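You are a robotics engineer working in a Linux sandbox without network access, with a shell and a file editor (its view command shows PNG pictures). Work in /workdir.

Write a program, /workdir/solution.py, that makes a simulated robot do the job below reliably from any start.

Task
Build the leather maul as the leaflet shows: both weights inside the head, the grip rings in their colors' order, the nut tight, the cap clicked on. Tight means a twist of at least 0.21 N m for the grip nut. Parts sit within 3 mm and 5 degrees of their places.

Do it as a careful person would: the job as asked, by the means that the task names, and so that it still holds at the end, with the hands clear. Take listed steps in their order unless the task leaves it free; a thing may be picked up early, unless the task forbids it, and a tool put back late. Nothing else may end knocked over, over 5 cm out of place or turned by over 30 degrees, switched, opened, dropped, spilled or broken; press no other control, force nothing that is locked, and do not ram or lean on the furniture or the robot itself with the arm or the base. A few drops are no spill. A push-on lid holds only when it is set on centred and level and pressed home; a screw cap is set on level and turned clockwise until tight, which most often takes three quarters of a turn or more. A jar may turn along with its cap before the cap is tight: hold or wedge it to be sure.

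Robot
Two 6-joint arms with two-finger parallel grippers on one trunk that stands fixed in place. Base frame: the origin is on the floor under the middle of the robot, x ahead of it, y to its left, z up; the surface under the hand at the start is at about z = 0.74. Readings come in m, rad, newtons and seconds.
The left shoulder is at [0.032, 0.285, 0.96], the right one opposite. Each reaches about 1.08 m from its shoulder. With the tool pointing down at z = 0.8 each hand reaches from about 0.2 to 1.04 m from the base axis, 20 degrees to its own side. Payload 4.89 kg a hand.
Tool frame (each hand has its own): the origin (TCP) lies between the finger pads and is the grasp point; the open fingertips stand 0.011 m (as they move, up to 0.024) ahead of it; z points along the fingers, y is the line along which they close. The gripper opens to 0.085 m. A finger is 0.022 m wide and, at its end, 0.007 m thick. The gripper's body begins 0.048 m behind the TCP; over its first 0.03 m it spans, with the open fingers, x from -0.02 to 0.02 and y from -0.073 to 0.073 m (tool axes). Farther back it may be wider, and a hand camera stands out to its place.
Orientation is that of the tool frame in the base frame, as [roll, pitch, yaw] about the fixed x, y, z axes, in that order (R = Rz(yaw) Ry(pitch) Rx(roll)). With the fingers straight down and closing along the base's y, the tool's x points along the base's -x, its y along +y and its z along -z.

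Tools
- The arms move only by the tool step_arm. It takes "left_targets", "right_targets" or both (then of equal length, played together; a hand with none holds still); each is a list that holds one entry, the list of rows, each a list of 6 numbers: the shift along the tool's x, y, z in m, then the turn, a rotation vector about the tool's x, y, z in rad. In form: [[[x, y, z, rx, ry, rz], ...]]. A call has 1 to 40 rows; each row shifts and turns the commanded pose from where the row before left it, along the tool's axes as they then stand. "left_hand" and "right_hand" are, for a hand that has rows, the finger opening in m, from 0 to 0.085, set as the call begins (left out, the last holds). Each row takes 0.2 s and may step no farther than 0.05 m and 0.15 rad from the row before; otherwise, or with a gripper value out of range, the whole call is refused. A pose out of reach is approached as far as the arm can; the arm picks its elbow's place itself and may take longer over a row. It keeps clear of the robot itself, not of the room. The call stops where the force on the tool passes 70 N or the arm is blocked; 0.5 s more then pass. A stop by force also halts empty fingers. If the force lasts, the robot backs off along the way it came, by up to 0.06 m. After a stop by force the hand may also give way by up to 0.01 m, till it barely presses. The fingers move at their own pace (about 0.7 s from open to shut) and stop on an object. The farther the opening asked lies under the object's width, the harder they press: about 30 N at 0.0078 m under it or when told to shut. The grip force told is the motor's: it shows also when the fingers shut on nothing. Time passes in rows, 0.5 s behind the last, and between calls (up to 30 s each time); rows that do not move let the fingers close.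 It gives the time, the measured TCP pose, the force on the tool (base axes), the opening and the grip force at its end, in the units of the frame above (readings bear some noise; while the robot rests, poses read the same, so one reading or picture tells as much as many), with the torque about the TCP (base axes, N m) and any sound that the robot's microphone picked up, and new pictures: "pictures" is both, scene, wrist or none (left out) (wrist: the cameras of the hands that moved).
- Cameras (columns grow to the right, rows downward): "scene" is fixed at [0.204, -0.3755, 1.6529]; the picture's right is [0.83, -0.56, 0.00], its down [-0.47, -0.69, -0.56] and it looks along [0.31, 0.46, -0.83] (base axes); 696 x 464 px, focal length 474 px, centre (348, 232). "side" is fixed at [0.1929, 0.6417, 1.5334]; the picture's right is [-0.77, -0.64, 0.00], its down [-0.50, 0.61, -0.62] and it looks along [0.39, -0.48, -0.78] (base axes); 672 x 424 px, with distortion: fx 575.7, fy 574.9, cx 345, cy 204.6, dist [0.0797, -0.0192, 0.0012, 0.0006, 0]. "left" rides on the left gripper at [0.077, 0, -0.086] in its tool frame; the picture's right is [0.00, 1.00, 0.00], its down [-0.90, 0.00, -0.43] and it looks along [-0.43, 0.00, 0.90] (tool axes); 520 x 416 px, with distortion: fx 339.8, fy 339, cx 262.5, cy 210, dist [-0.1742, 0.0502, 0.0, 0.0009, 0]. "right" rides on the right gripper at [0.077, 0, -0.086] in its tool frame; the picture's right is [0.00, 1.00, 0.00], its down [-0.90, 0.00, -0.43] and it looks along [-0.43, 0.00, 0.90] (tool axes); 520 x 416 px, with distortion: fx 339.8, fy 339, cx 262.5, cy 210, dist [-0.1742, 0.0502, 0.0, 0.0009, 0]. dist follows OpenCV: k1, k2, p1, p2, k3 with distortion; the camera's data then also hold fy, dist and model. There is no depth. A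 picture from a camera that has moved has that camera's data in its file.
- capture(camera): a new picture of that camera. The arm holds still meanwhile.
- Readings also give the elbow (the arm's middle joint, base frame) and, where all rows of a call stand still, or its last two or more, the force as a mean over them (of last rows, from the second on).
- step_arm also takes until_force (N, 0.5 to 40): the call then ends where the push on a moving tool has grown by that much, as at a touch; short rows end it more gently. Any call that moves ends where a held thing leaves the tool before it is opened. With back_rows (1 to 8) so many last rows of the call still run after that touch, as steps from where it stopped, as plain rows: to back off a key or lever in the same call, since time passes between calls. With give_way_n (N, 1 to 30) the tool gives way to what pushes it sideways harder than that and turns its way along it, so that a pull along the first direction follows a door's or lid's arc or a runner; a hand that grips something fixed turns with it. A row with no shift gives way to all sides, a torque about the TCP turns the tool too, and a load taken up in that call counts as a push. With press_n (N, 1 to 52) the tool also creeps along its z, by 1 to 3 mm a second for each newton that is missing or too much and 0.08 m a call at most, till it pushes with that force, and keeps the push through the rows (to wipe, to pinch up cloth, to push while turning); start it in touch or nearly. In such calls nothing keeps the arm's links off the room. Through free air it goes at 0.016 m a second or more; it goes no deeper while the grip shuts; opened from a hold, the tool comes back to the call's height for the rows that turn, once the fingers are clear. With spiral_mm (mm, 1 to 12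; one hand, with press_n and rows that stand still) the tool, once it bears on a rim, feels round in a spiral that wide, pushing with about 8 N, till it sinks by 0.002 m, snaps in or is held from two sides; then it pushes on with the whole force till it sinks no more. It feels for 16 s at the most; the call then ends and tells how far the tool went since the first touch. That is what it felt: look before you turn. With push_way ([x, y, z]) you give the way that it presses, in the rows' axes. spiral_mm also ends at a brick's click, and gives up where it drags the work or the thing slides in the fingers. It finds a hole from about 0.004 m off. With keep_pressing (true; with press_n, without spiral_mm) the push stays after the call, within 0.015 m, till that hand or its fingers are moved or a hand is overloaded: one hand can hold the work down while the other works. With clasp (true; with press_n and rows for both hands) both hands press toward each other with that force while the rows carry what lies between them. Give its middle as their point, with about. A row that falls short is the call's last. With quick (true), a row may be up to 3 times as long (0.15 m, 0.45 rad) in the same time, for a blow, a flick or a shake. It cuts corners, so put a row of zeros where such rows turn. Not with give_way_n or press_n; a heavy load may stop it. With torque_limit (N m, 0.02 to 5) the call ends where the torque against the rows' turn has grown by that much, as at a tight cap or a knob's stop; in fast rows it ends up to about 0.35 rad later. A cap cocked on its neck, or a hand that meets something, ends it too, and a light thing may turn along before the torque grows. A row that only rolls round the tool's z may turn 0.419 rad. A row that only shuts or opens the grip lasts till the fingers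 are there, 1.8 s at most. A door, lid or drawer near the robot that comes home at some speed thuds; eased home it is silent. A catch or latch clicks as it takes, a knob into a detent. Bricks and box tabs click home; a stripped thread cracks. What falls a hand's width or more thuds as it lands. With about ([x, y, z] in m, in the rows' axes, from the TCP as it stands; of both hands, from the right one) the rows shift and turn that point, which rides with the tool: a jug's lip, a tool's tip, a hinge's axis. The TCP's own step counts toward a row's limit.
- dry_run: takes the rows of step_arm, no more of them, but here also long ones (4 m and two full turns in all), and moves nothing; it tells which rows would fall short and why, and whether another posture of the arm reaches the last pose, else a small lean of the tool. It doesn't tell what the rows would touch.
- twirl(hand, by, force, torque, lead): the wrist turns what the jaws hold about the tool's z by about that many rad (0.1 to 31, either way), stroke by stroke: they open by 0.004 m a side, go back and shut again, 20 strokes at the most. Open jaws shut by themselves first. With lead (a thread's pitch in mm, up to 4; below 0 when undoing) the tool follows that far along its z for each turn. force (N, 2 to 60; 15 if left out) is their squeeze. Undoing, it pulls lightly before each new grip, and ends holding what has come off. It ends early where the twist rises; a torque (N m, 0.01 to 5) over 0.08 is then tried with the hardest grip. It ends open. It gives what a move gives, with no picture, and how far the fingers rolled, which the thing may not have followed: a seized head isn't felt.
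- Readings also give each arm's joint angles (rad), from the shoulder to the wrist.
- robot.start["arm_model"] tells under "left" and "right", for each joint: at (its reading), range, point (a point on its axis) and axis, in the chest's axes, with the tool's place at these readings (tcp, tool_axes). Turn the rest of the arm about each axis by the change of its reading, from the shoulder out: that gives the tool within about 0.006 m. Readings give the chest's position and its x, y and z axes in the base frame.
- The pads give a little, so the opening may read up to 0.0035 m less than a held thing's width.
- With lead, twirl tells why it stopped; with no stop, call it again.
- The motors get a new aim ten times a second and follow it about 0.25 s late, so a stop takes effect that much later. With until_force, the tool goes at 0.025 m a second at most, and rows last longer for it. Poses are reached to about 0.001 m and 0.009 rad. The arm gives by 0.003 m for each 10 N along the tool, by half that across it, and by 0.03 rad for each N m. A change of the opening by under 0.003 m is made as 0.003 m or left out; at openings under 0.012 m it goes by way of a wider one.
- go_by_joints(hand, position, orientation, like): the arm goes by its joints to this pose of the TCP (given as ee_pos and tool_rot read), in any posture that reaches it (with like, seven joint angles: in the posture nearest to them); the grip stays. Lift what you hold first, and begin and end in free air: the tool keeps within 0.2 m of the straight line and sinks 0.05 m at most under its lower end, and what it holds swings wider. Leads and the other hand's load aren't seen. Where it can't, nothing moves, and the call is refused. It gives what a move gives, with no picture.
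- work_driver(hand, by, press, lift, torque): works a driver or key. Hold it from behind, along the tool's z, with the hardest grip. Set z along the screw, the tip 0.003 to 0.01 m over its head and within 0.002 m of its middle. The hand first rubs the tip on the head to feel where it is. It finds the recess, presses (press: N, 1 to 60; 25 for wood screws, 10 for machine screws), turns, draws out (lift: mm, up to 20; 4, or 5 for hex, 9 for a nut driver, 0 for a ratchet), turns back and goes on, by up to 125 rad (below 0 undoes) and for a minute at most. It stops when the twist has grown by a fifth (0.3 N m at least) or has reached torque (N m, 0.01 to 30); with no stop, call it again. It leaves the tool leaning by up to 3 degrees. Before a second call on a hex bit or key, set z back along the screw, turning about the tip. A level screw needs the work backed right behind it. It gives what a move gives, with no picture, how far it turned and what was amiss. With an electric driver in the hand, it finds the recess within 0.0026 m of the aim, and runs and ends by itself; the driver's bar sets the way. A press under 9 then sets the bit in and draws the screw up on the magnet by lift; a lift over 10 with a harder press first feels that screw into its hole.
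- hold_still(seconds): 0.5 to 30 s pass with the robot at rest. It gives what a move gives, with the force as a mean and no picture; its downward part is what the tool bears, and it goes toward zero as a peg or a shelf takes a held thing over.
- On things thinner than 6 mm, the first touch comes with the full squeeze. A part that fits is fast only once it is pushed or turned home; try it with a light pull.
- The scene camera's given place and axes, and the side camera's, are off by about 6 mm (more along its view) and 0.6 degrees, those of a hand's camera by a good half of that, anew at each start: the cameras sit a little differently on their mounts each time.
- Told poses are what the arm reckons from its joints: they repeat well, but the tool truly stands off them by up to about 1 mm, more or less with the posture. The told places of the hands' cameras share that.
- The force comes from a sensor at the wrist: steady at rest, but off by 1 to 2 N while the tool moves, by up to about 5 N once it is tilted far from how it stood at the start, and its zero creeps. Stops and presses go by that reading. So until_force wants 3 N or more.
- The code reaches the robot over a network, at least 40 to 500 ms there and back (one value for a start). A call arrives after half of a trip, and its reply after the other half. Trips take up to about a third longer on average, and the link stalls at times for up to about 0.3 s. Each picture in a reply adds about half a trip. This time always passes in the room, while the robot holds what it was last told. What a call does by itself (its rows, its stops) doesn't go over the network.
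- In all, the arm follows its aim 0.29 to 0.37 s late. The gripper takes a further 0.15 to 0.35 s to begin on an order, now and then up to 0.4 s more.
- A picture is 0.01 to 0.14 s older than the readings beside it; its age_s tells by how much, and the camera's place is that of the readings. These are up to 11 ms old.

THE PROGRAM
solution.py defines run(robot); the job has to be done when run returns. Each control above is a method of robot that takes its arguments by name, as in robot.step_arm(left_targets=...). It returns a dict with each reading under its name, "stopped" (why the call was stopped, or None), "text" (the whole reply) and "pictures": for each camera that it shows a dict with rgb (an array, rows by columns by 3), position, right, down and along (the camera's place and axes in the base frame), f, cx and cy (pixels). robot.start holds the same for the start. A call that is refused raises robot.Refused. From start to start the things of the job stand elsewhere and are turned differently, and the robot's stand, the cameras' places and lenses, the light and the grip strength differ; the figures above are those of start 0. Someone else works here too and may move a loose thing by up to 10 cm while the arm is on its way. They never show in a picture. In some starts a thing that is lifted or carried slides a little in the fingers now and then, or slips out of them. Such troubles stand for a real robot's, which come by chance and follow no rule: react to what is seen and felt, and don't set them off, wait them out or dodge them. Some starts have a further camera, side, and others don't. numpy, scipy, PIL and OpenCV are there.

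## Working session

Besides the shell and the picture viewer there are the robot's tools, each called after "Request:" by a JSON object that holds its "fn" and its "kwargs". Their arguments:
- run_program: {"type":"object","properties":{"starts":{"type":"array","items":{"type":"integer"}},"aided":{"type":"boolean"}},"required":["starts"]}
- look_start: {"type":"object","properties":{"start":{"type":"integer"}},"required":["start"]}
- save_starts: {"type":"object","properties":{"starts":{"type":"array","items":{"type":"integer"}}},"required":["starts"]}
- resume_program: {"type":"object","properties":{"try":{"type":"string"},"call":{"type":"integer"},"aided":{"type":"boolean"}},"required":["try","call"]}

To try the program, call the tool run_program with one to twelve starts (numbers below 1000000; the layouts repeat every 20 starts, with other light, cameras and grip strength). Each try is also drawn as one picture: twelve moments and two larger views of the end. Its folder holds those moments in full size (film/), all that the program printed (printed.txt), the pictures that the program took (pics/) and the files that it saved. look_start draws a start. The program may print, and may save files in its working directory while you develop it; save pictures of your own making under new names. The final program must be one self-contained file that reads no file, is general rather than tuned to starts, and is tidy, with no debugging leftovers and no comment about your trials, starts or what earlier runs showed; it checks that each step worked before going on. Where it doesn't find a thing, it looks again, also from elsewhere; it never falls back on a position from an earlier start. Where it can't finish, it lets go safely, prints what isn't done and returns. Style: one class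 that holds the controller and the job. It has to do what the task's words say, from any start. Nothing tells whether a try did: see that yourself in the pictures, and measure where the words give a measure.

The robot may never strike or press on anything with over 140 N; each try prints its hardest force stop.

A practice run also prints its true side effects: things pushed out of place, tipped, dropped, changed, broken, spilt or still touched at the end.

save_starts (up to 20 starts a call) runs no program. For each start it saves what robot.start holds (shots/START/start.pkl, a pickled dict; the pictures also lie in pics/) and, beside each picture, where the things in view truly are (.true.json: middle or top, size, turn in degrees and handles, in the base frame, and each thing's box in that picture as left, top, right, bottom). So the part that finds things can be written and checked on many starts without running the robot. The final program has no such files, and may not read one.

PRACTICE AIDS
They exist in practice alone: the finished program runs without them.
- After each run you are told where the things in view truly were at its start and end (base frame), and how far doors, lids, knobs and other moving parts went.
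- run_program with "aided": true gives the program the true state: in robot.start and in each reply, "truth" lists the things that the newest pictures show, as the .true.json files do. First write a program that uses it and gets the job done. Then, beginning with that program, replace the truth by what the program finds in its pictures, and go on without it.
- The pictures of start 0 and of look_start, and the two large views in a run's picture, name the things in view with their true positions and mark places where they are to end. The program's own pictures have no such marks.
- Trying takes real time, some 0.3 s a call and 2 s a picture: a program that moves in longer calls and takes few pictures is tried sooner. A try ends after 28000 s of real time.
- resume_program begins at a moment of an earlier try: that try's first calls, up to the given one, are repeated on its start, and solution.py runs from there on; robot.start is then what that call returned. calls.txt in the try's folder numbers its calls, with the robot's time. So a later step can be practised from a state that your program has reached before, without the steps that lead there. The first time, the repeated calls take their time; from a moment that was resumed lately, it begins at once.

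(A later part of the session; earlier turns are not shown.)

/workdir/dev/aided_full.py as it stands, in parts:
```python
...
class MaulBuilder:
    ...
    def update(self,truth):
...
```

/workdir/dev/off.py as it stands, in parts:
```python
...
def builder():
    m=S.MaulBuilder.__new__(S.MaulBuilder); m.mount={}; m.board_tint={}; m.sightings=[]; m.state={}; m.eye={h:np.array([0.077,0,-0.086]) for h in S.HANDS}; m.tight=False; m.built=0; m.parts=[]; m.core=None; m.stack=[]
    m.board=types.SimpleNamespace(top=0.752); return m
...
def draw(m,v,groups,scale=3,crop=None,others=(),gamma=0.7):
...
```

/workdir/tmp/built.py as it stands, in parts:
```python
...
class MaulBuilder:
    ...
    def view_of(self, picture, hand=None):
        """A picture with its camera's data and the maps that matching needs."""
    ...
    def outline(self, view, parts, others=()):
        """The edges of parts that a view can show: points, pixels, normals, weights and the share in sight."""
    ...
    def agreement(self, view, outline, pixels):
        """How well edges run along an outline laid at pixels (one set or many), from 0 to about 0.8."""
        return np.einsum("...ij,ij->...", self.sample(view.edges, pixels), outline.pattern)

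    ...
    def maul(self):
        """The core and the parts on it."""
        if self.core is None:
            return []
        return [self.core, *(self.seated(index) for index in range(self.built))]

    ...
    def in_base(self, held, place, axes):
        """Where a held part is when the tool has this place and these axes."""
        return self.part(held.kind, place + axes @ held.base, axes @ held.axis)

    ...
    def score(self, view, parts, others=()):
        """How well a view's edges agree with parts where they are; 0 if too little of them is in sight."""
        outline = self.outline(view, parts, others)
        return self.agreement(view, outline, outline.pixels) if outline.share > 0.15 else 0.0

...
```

```bash
cd /workdir; grep -v '\]     [lr] ' runs/012_start0/log.txt | cut -c1-260; grep -n -B3 -A14 'jam head' runs/012_start0/log.txt | cut -c1-220
```

```text
[14 30s] stock 6 views 3 s missing [] [('black ring', [0.579, -0.289, 0.752], np.float64(1.0), np.float64(0.83)), ('red ring', [0.711, -0.148, 0.752], np.float64(1.0), np.float64(0.81)), ('brown ring', [0.581, -0.228, 0.752], np.float64(1.0), np.float64(0.8)),
[18 49s] board top 0.7520100000000001 [0.645 0.091] [0.1626 0.4172]
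[18 49s] stock 6 views 3 s missing [] [('black ring', [0.579, -0.289, 0.752], np.float64(1.0), np.float64(0.83)), ('red ring', [0.711, -0.148, 0.752], np.float64(1.0), np.float64(0.81)), ('brown ring', [0.581, -0.228, 0.752], np.float64(1.0), np.float64(0.8)),
[20 56s] ===== pick weight right [-30.  53.] [0.554  0.1356 0.752 ] [0. 0. 1.]
[22 62s] review weight 0.6206045385649515 err [1.7 0.7 0. ] tilt 0.0/0
[24 67s] review weight 0.6606430130939303 err [0. 1. 0.] tilt 0.0/0
[28 74s] held 0.74 slid [-0.3  0.7  0.1] err [-0.1  1.  -0.4] tilt 0.4/1
[28 74s] maul True 0.70 moved [1.  0.1 0. ] err [1.3 0.9 0. ] tilt 0.0/0
[31 87s] lower short by -0.2 at 0.0078
[36 94s] maul True 0.65 moved [0.2 0.5 0. ] err [0.5 0.4 0. ] tilt 0.0/0
[36 94s] seat 0.67 -0.4 err [0.5 0.4 0. ] tilt 0.0/0
[37 98s] ===== pick weight left [-30.  53.] [0.54   0.3077 0.752 ] [0. 0. 1.]
[39 103s] review weight 0.6324171174101676 err [ 0.9 -0.   0. ] tilt 0.0/0
[41 108s] review weight 0.6650482850463539 err [ 0.1 -0.   0. ] tilt 0.0/0
[45 116s] held 0.74 slid [ 0.6 -0.3 -0.8] err [0.1 0.1 0.1] tilt 0.1/0
[45 116s] maul True 0.59 moved [0.5 0.5 0. ] err [0.9 1.  0. ] tilt 0.0/0
[48 129s] lower short by 0.6 at 0.0286
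[53 135s] maul True 0.61 moved [-0.1  0.6  0. ] err [0.9 0.6 0. ] tilt 0.0/0
[53 135s] seat 0.65 -0.8 err [0.9 0.6 0. ] tilt 0.0/0
[53 135s] ===== pick head left [15. 53.] [0.543  0.4231 0.752 ] [0. 0. 1.]
[55 141s] review head 0.7715661054614038 err [0.3 0.4 0. ] tilt 0.0/0
[57 145s] review head 0.7788271302266072 err [-0.2  0.5  0. ] tilt 0.0/0
[61 154s] held 0.67 slid [0.8 0.1 0.8] err [-0.4 -0.2 -0.2] tilt 0.9/0
[61 154s] maul True 0.52 moved [-0.2  0.6  0. ] err [0.7 1.2 0. ] tilt 0.0/0
[63 165s] lower short by 39.8 at 0.0478
[63 165s] !! jam head at 0.048
[68 172s] maul True 0.67 moved [-3.5 -4.1  0. ] err [-3.8 -3.9  0. ] tilt 0.0/0
[68 172s] seat 0.42 -4.0 err [-3.8 -3.9  0. ] tilt 0.0/0
[69 175s] ===== pick collar right [-90.  53.] [0.5852 0.0642 0.752 ] [0. 0. 1.]
[71 183s] review collar 0.7616588774178865 err [0.4 0.4 0. ] tilt 0.0/0
[73 187s] review collar 0.6806955039465303 err [0.4 0.4 0. ] tilt 0.0/0
[77 195s] held 0.78 slid [-0.7  0.2  0.6] err [ 0.8  0.5 -1.1] tilt 1.1/0
[77 195s] maul True 0.65 moved [4.8 4.3 0. ] err [1.  0.4 0. ] tilt 0.0/0
[79 205s] lower short by -0.7 at 0.0673
[84 212s] maul True 0.64 moved [0.2 0.2 0. ] err [1.2 0.6 0. ] tilt 0.0/0
[84 212s] seat 0.64 -0.4 err [0.2 0.6 0. ] tilt 0.0/0
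[84 212s] ===== pick black ring right [-30.   0.] [ 0.5789 -0.2894  0.752 ] [0. 0. 1.]
[86 218s] review black ring 0.8321140196908808 err [ 0.   0.9 -0.3] tilt 0.0/0
[88 222s] !! gone ['black ring']
[88 222s] review black ring 0.011062169332124167 err [-87.    3.9  -0.3] tilt 0.0/0
[88 222s] !! TROUBLE the black ring is no longer where it was
[89 224s] !! search ['black ring']
[93 232s] stock 2 views 0 s missing [] [('black ring', [0.666, -0.292, 0.752], np.float64(1.0), np.float64(0.81))]
[93 232s] ===== pick black ring right [45.  0.] [0.7415 0.0445 0.752 ] [0. 0. 1.]
[95 237s] review black ring 0.8281613323011164 err [-0.3  0.3 -0.3] tilt 0.0/0
[97 242s] review black ring 0.7253426461955506 err [-0.3  0.6 -0.3] tilt 0.0/0
[101 250s] held 0.83 slid [-0.1  0.3  0.4] err [ 0.5  0.3 -0.9] tilt 0.2/0
[101 250s] maul True 0.66 moved [-0.3 -0.1  0. ] err [0.9 0.6 0. ] tilt 0.0/0
[103 255s] lower short by -0.1 at 0.1579
[108 261s] maul True 0.65 moved [0.1 0.1 0. ] err [1.  0.6 0. ] tilt 0.0/0
[108 261s] seat 0.82 -1.6 err [-0.   0.6 -0.3] tilt 0.0/0
[108 261s] ===== pick brown ring right [15.  0.] [ 0.5806 -0.2278  0.752 ] [0. 0. 1.]
[110 266s] review brown ring 0.8361546991312454 err [-0.   1.1 -0.3] tilt 0.0/0
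[112 270s] review brown ring 0.7867986285789512 err [ 0.1  0.9 -0.3] tilt 0.0/0
[116 277s] held 0.79 slid [-0.3  0.4  0.3] err [ 0.6  0.9 -0.1] tilt 0.4/1
[116 277s] maul True 0.67 moved [0.  0.1 0. ] err [1.  0.7 0. ] tilt 0.0/0
[118 283s] lower short by -0.6 at 0.1547
[123 289s] maul True 0.64 moved [ 0.2 -0.4  0. ] err [1.2 0.3 0. ] tilt 0.0/0
[123 289s] seat 0.71 -2.8 err [1.2 0.3 0. ] tilt 0.0/0
[123 289s] ===== pick cream ring right [30.  0.] [ 0.585  -0.0903  0.752 ] [0. 0. 1.]
[125 293s] review cream ring 0.7825056121326474 err [ 0.3  1.2 -0.3] tilt 0.0/0
[127 297s] review cream ring 0.735828467490642 err [ 0.5  0.7 -0.3] tilt 0.0/0
[131 305s] held 0.71 slid [0.2 0.5 0.2] err [0.6 0.5 0. ] tilt 0.5/0
[131 305s] maul True 0.64 moved [-0.6  0.3  0. ] err [0.6 0.6 0. ] tilt 0.0/0
[133 310s] lower short by -0.7 at 0.1519
[138 316s] maul True 0.67 moved [ 0.2 -0.1  0. ] err [0.8 0.5 0. ] tilt 0.0/0
[138 316s] seat 0.67 0.8 err [-0.2  0.5 -0.7] tilt 0.0/0
[138 316s] ===== pick red ring right [15.  0.] [ 0.7109 -0.1476  0.752 ] [0. 0. 1.]
[140 321s] review red ring 0.831451448234283 err [ 0.4  0.8 -0.3] tilt 0.0/0
[142 325s] review red ring 0.7841924366614476 err [ 0.1  0.8 -0.3] tilt 0.0/0
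[146 333s] held 0.79 slid [-0.5  0.5  0.2] err [ 1.1  0.3 -0.6] tilt 0.5/0
[146 333s] maul True 0.62 moved [ 0.3 -0.   0. ] err [1.1 0.5 0. ] tilt 0.0/0
[148 339s] lower short by 0.1 at 0.1581
[153 344s] maul True 0.64 moved [-0.1  0.3  0. ] err [1.  0.8 0. ] tilt 0.0/0
[153 344s] seat 0.75 -0.4 err [ 1.   0.8 -0.3] tilt 0.0/0
[154 347s] ===== pick red ring left [0. 0.] [0.5573 0.1878 0.752 ] [0. 0. 1.]
[156 352s] review red ring 0.822662858718168 err [-0.   0.2 -0.3] tilt 0.0/0
[158 356s] review red ring 0.7836613473798778 err [-0.   0.3 -0.3] tilt 0.0/0
[162 364s] held 0.78 slid [ 0.3  0.2 -0.2] err [ 0.9  0.1 -0. ] tilt 0.2/0
[162 364s] maul True 0.62 moved [ 0.2 -0.6  0. ] err [1.2 0.3 0. ] tilt 0.0/0
[164 369s] lower short by -0.1 at 0.1552
[169 375s] maul True 0.62 moved [ 0.1 -0.1  0. ] err [1.2 0.1 0. ] tilt 0.0/0
[169 375s] seat 0.75 -1.6 err [ 1.2  0.1 -1. ] tilt 0.0/0
[170 378s] ===== pick cream ring right [0. 0.] [ 0.7512 -0.2269  0.752 ] [0. 0. 1.]
[172 383s] review cream ring 0.8076705533578263 err [ 0.4  1.1 -0.3] tilt 0.0/0
[174 388s] review cream ring 0.7679628231303574 err [ 0.2  1.2 -0.3] tilt 0.0/0
[178 396s] held 0.67 slid [-0.1  0.7  0.2] err [0.7 0.8 0.2] tilt 0.3/0
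[178 396s] maul True 0.63 moved [-0.2  0.7  0. ] err [1.1 0.9 0. ] tilt 0.0/0
[180 401s] lower short by -1.1 at 0.1516
[185 408s] maul True 0.63 moved [-0.2 -0.3  0. ] err [0.9 0.6 0. ] tilt 0.0/0
[185 408s] seat 0.82 1.2 err [-0.1  0.6 -0.7] tilt 0.0/0
[185 408s] ===== pick brown ring right [0. 0.] [0.6569 0.0732 0.752 ] [0. 0. 1.]
[187 412s] review brown ring 0.8381557114292432 err [ 0.3  0.9 -0.3] tilt 0.0/0
[189 417s] review brown ring 0.785332575282931 err [ 0.1  0.7 -0.3] tilt 0.0/0
[193 424s] held 0.75 slid [-0.3  0.5  0.1] err [0.1 0.4 0.2] tilt 0.0/0
[193 424s] maul True 0.63 moved [0.1 0.1 0. ] err [0.9 0.7 0. ] tilt 0.0/0
[195 430s] lower short by 1.0 at 0.159
[200 436s] maul True 0.61 moved [ 0.1 -0.2  0. ] err [1.1 0.5 0. ] tilt 0.0/0
[200 436s] seat 0.70 1.2 err [ 0.1  0.5 -0.3] tilt 0.0/0
[200 436s] ===== pick black ring right [0. 0.] [ 0.6657 -0.2924  0.752 ] [0. 0. 1.]
[202 440s] review black ring 0.8401871072468827 err [ 0.5  0.8 -0.3] tilt 0.0/0
[204 445s] review black ring 0.7367099052429924 err [ 0.6  0.7 -0.3] tilt 0.0/0
[208 453s] held 0.83 slid [0.1 0.4 0. ] err [ 1.1  0.6 -0.2] tilt 0.2/0
[208 453s] maul True 0.61 moved [0.3 0.  0. ] err [1.4 0.6 0. ] tilt 0.0/0
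[210 458s] lower short by 0.7 at 0.1721
[215 464s] maul True 0.62 moved [-0.1  0.   0. ] err [0.2 0.6 0. ] tilt 0.0/0
[215 464s] seat 0.80 1.2 err [ 0.2  0.6 -1. ] tilt 0.0/0
[215 464s] ===== pick pommel right [-90.  15.] [0.7423 0.0997 0.752 ] [0. 0. 1.]
[217 473s] review pommel 0.669410071384388 err [1.  0.7 0. ] tilt 0.0/0
[219 477s] review pommel 0.4987129742900608 err [ 0.8 -0.1  0. ] tilt 0.0/0
[223 485s] held 0.69 slid [0.5 0.4 0.3] err [0.3 0.3 0.6] tilt 1.4/0
[223 485s] maul True 0.71 moved [ 0.  -0.4  0. ] err [0.3 0.2 0. ] tilt 0.0/0
[225 490s] lower short by 1.1 at 0.1857
[230 496s] maul True 0.65 moved [-0.3  1.   0. ] err [-0.   1.1  0. ] tilt 0.0/0
[230 496s] seat 0.65 2.8 err [-0.   1.1 -0.3] tilt 0.0/0
[230 496s] ===== pick nut right [-30.   0.] [0.66   0.1562 0.752 ] [0. 0. 1.]
[232 500s] review nut 0.7250862383552604 err [-0.1  0.9  0.5] tilt 0.0/0
[234 505s] review nut 0.6169746057140819 err [0.1 0.9 0.5] tilt 0.0/0
[238 512s] held 0.68 slid [-0.1  0.4  0.1] err [0.1 0.4 0.3] tilt 0.6/1
[238 512s] maul True 0.63 moved [ 0.2 -0.6  0. ] err [0.2 0.6 0. ] tilt 0.0/0
[240 516s] lower short by 0.1 at 0.2036
[245 522s] maul True 0.63 moved [0.2 0.1 0. ] err [0.4 0.7 0. ] tilt 0.0/0
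[245 522s] seat 0.77 -0.8 err [0.4 0.7 0. ] tilt 0.0/0
[245 522s] ===== tighten
[251 541s] maul True 0.61 moved [1.  0.4 0. ] err [0.4 1.1 0. ] tilt 0.0/0
[253 597s] twirl {'hand': 'right', 'by': 12.5, 'force': 15, 'torque': 0.33, 'lead': 1.25} [ 0.4982 -0.0676  0.9804  0.0745  0.007 ] [-0.05, -0.03, 0.0] fingers rolled: 12.497 | strokes: 6 ['stopped', 'text', 'time', 'chest position', 'chest axes', 'fingers rol
[254 650s] twirl {'hand': 'right', 'by': 12.5, 'force': 15, 'torque': 0.33, 'lead': 1.25} [ 0.4995 -0.068   0.9795  0.1482  0.012 ] [-0.17, 0.0, 0.0] fingers rolled: 12.497 | strokes: 6 ['stopped', 'text', 'time', 'chest position', 'chest axes', 'fingers rolle
[255 705s] twirl {'hand': 'right', 'by': 12.5, 'force': 15, 'torque': 0.33, 'lead': 1.25} [ 0.4995 -0.0685  0.9777  0.2173  0.009 ] [-0.1, -0.04, 0.0] fingers rolled: 12.497 | strokes: 6 ['stopped', 'text', 'time', 'chest position', 'chest axes', 'fingers roll
[256 722s] twirl {'hand': 'right', 'by': 12.5, 'force': 15, 'torque': 0.33, 'lead': 1.25} [ 0.4997 -0.0681  0.9778  0.4166  0.    ] [-0.12, 0.03, -0.01] fingers rolled: 0.628 | strokes: 2 | stopped: the twist at the wrist rose to the torque asked for ['stopped
[260 728s] ===== pick cap left [60.  0.] [0.5943 0.2746 0.752 ] [0. 0. 1.]
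[262 734s] review cap 0.8551811580570234 err [-0.1  0.7  0. ] tilt 0.0/0
[264 739s] review cap 0.6492040264820825 err [0.3 0.7 0. ] tilt 0.0/0
[268 747s] held 0.85 slid [ 0.  -0.2  0.1] err [ 0.2  0.8 -0.5] tilt 0.4/0
[268 747s] maul True 0.62 moved [-0.1 -0.2  0. ] err [0.2 0.8 0. ] tilt 0.0/0
[270 750s] lower short by 0.6 at 0.2141
[276 758s] maul True 0.61 moved [-0.  -0.2  0. ] err [0.2 0.6 0. ] tilt 0.0/0
[276 758s] seat 0.86 -0.8 err [0.2 0.6 0.5] tilt 0.0/0
67-[62 156s]     l 7  [ 0.503  -0.0602  1.0401  0.7832  0.916 ] F [-0.3, -0.8, -0.9] op 0.0547 29.0 
68-[63 165s]     l 40 {'until_force': 4.0} [ 0.5046 -0.061   0.8532  0.7834  0.915 ] F [-1.4, -1.3, -1.1] op 0.0547 29.2 stopped in row 40 (left hand): the force on the tool changed by as much as was asked; the commanded
69-[63 165s] lower short by 39.8 at 0.0478
70:[63 165s] !! jam head at 0.048
71-[65 168s]     l 2  [ 0.5046 -0.061   0.8533  0.7834  0.915 ] F [-0.4, -1.1, -0.3] op 0.0698 0.1 
72-[66 169s]     l 4  [ 0.505  -0.0609  1.0289  0.7863  0.914 ] F [-0.2, -1.3, -0.3] op 0.0698 0.1 
73-[67 171s]     l 6  [0.6689 0.1022 1.0579 0.7811 0.931 ] F [-0.6, -1.4, -0.1] op 0.0698 0.0 
74-[68 172s] maul True 0.67 moved [-3.5 -4.1  0. ] err [-3.8 -3.9  0. ] tilt 0.0/0
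75-[68 172s] seat 0.42 -4.0 err [-3.8 -3.9  0. ] tilt 0.0/0
76-[69 175s]     l 10  [ 0.4993  0.4703  1.068   0.0016 -0.003 ] F [-0.1, -0.6, -0.1] op 0.0698 0.0 
77-[69 175s] ===== pick collar right [-90.  53.] [0.5852 0.0642 0.752 ] [0. 0. 1.]
78-[70 182s]     r 20  [ 0.5847  0.0527  0.8363 -1.5688  0.923 ] F [0.8, -2.9, -2.6] op 0.054 0.1 
79-[71 183s] review collar 0.7616588774178865 err [0.4 0.4 0. ] tilt 0.0/0
80-[72 186s]     r 13 {'until_force': 8} [ 0.5853  0.052   0.7761 -1.5701  0.929 ] F [0.9, -3.2, -2.2] op 0.054 0.1 
81-[73 187s] review collar 0.6806955039465303 err [0.4 0.4 0. ] tilt 0.0/0
82-[74 188s]     r 1 {'until_force': 8} [ 0.5853  0.0519  0.7762 -1.5701  0.929 ] F [1.0, -3.1, -2.2] op 0.054 0.1 
83-[75 191s]     r 2  [ 0.5854  0.0519  0.7762 -1.5703  0.927 ] F [1.2, -3.3, -2.4] op 0.04 29.3 
84-[76 194s]     r 13  [ 0.5754 -0.2157  1.0295 -1.0497  0.925 ] F [2.0, -0.8, -2.7] op 0.04 29.7 
```

View /workdir/runs/012_start0/film.png

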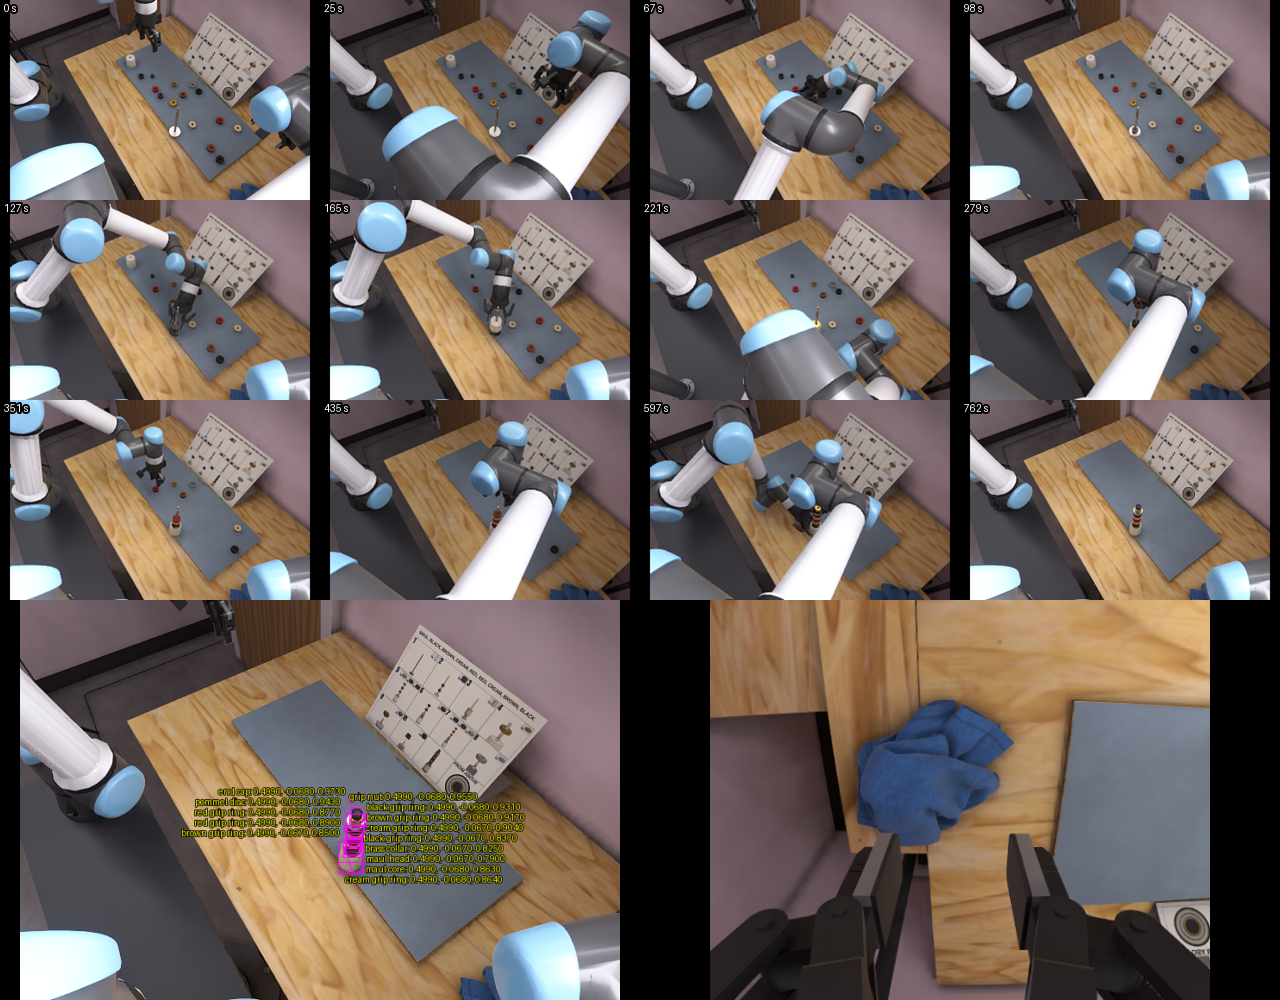

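```bash
cd /workdir; cat >> dev/off.py <<'E'
def load(run,call):
    """builder and view as they were at a look of a dev run"""
    import pickle
    d=pickle.load(open(f'{run}/v{call:03d}.pkl','rb')); m=builder(); h=d.pop('hand'); cam=d.pop('cam'); m.__dict__.update(d); m.lost_near=None
    m.robot=types.SimpleNamespace(start=pickle.load(open(sorted(glob.glob(run+'/c*.pkl'))[0],'rb'))['start']) if glob.glob(run+'/c*.pkl') else None
    f=f'{run}/pics/{call:03d}_{h}.png'
    v=m.view_of({**cam,'rgb':cv2.imread(f)[...,::-1]},h); v.shot={'file':f}
    return m,v
def calls(run): return [int(f[-7:-4]) for f in sorted(glob.glob(run+'/v*.pkl'))]
def run_dir(k,n): return f'/workdir/runs/{k:03d}_start{n}'
E
cat > tmp/pre.py <<'E'
import sys; sys.path.insert(0,'/workdir/dev')
from off import *
run=run_dir(12,0); ims=[]
for c in calls(run):
    m,v=load(run,c)
    if not m.held: continue
    h=m.in_base(m.held[v.hand],*v.tool)
    if h.base[2]>0.975: continue
    o=m.outline(v,m.maul(),[h]); s=m.score(v,m.maul(),[h]); oc=m.outline(v,[m.core],[h]+m.maul()[1:])
    b=m.core.base.copy(); neg=[]
    for d in ([0.02,0],[0,0.02],[-0.02,0],[0,-0.02]):
        m.core.base=b+np.r_[d,0]; neg.append(m.score(v,m.maul(),[h]))
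    m.core.base=b
    print(c,h.kind,f'{s:.2f} share {o.share:.2f} core {m.agreement(v,oc,oc.pixels):.2f} n {len(oc.points)}',np.round(neg,2))
    ims.append(draw(m,v,[m.maul()],1,(110,0,410,416),[h]))
cv2.imwrite('tmp/a.png',np.vstack([np.hstack(ims[i:i+5]) for i in (0,5,10)]))
E
OMP_NUM_THREADS=1 python3 tmp/pre.py
```

```text
[ WARN:0@0.384] global loadsave.cpp:275 findDecoder imread_('/workdir/runs/012_start0/pics/003_left.png'): can't open/read file: check file path/integrity
Traceback (most recent call last):
  File "/workdir/tmp/pre.py", line 5, in <module>
    m,v=load(run,c)
        ~~~~^^^^^^^
  File "/workdir/dev/off.py", line 70, in load
    v=m.view_of({**cam,'rgb':cv2.imread(f)[...,::-1]},h); v.shot={'file':f}
                             ~~~~~~~~~~~~~^^^^^^^^^^
TypeError: 'NoneType' object is not subscriptable
```

View /workdir/tmp/a.png

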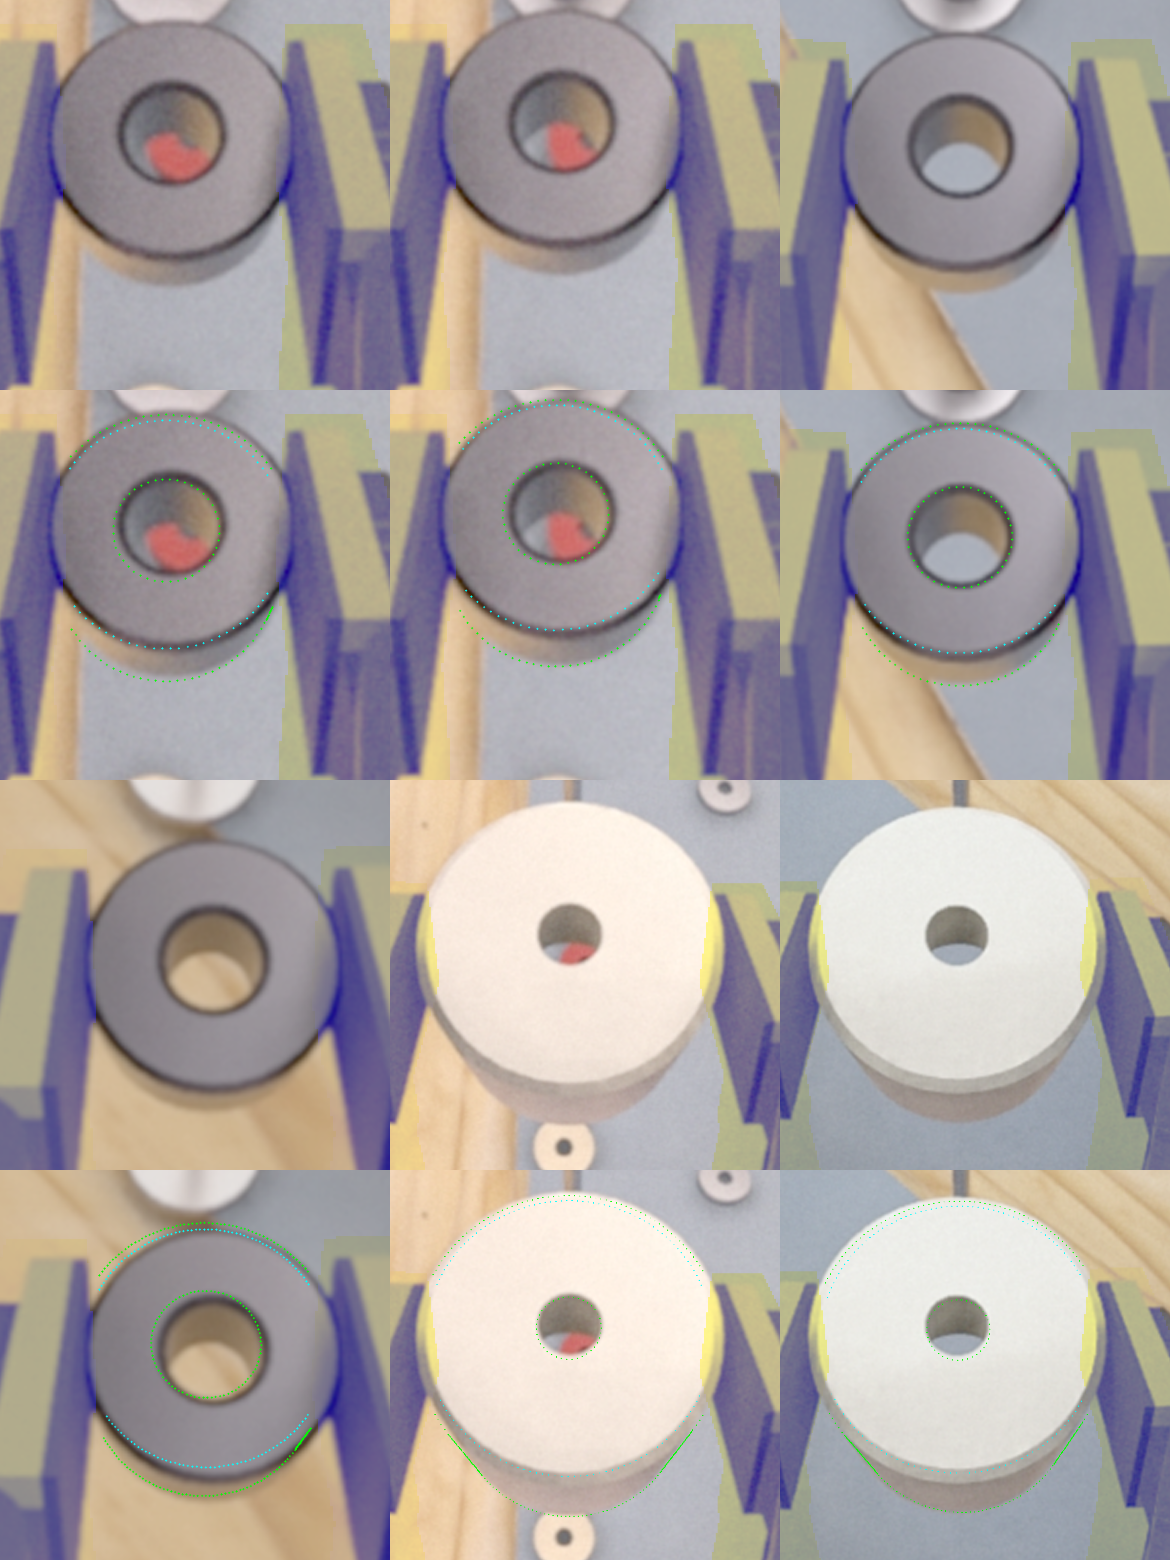

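```bash
cd /workdir; ls runs/012_start0/pics | grep png | tr '\n' ' '; ls runs/012_start0/v*.pkl | wc -l; du -sh runs/012_start0; df -h /workdir | tail -1
```

```text
000_left.png 000_right.png 000_scene.png 000_side.png 004_left.png 006_left.png 009_left.png 013_right.png 015_right.png 018_right.png 030_right.png 032_right.png 038_right.png 043_right.png 048_right.png 052_left.png 055_left.png 061_left.png 066_left.png 071_left.png 073_left.png 076_left.png 081_left.png 085_left.png 089_left.png 093_right.png 096_right.png 100_right.png 104_right.png 109_right.png 111_right.png 114_right.png 117_right.png 119_right.png 122_right.png 124_right.png 128_right.png 132_right.png 136_right.png 139_right.png 141_right.png 145_right.png 149_right.png 153_right.png 155_right.png 158_right.png 162_right.png 165_right.png 170_right.png 172_right.png 174_right.png 179_right.png 182_right.png 186_right.png 190_left.png 192_left.png 196_left.png 199_left.png 204_left.png 207_right.png 209_right.png 214_right.png 217_right.png 221_right.png 223_right.png 226_right.png 230_right.png 233_right.png 238_right.png 240_right.png 242_right.png 246_right.png 250_right.png 254_right.png 256_right.png 258_right.png 263_right.png 266_right.png 270_right.png 272_right.png 274_right.png 279_right.png 282_right.png 286_right.png 293_right.png 307_left.png 309_left.png 314_left.png 317_left.png 322_left.png 86
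30M	runs/012_start0
/dev/vda        252G  2.0G   80G   3% /
```

```bash
cd /workdir; python3 - <<'E'
s=open('dev/off.py').read()
s=s.replace("    f=f'{run}/pics/{call:03d}_{h}.png'\n","    f=[x for x in sorted(glob.glob(run+'/pics/*.png')) if '/000_' not in x][calls(run).index(call)-len(calls(run))]\n")
open('dev/off.py','w').write(s)
E
OMP_NUM_THREADS=1 python3 tmp/pre.py
```

```text
32 weight 0.30 share 0.34 core 0.30 n 278 [-0.01 -0.06 -0.02 -0.04]
49 weight 0.39 share 0.30 core 0.43 n 258 [-0.04 -0.05  0.01 -0.01]
64 head 0.10 share 0.19 core 0.10 n 183 [0.05 0.01 0.14 0.04]
80 collar 0.69 share 0.61 core 0.63 n 204 [-0.04  0.12 -0.04  0.04]
104 black ring 0.68 share 0.90 core 0.58 n 176 [0.07 0.02 0.07 0.01]
119 brown ring 0.69 share 0.88 core 0.50 n 144 [ 0.17 -0.05  0.06 -0.05]
134 cream ring 0.68 share 0.87 core 0.56 n 123 [ 0.2  -0.07  0.07 -0.07]
149 red ring 0.65 share 0.88 core 0.59 n 122 [ 0.19 -0.08  0.08 -0.11]
165 red ring 0.67 share 0.87 core 0.61 n 104 [ 0.33 -0.11  0.15 -0.12]
181 cream ring 0.64 share 0.86 core 0.57 n 109 [ 0.22 -0.09  0.15 -0.11]
196 brown ring 0.65 share 0.87 core 0.54 n 123 [ 0.19 -0.1   0.16 -0.11]
211 black ring 0.63 share 0.87 core 0.41 n 119 [ 0.17 -0.1   0.15 -0.11]
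226 pommel 0.58 share 0.73 core 0.37 n 58 [-0.09  0.07 -0.12  0.23]
241 nut 0.60 share 0.85 core 0.58 n 36 [ 0.21 -0.13  0.13 -0.12]
271 cap 0.66 share 0.86 core 0.63 n 18 [-0.1  -0.03 -0.01 -0.1 ]
```

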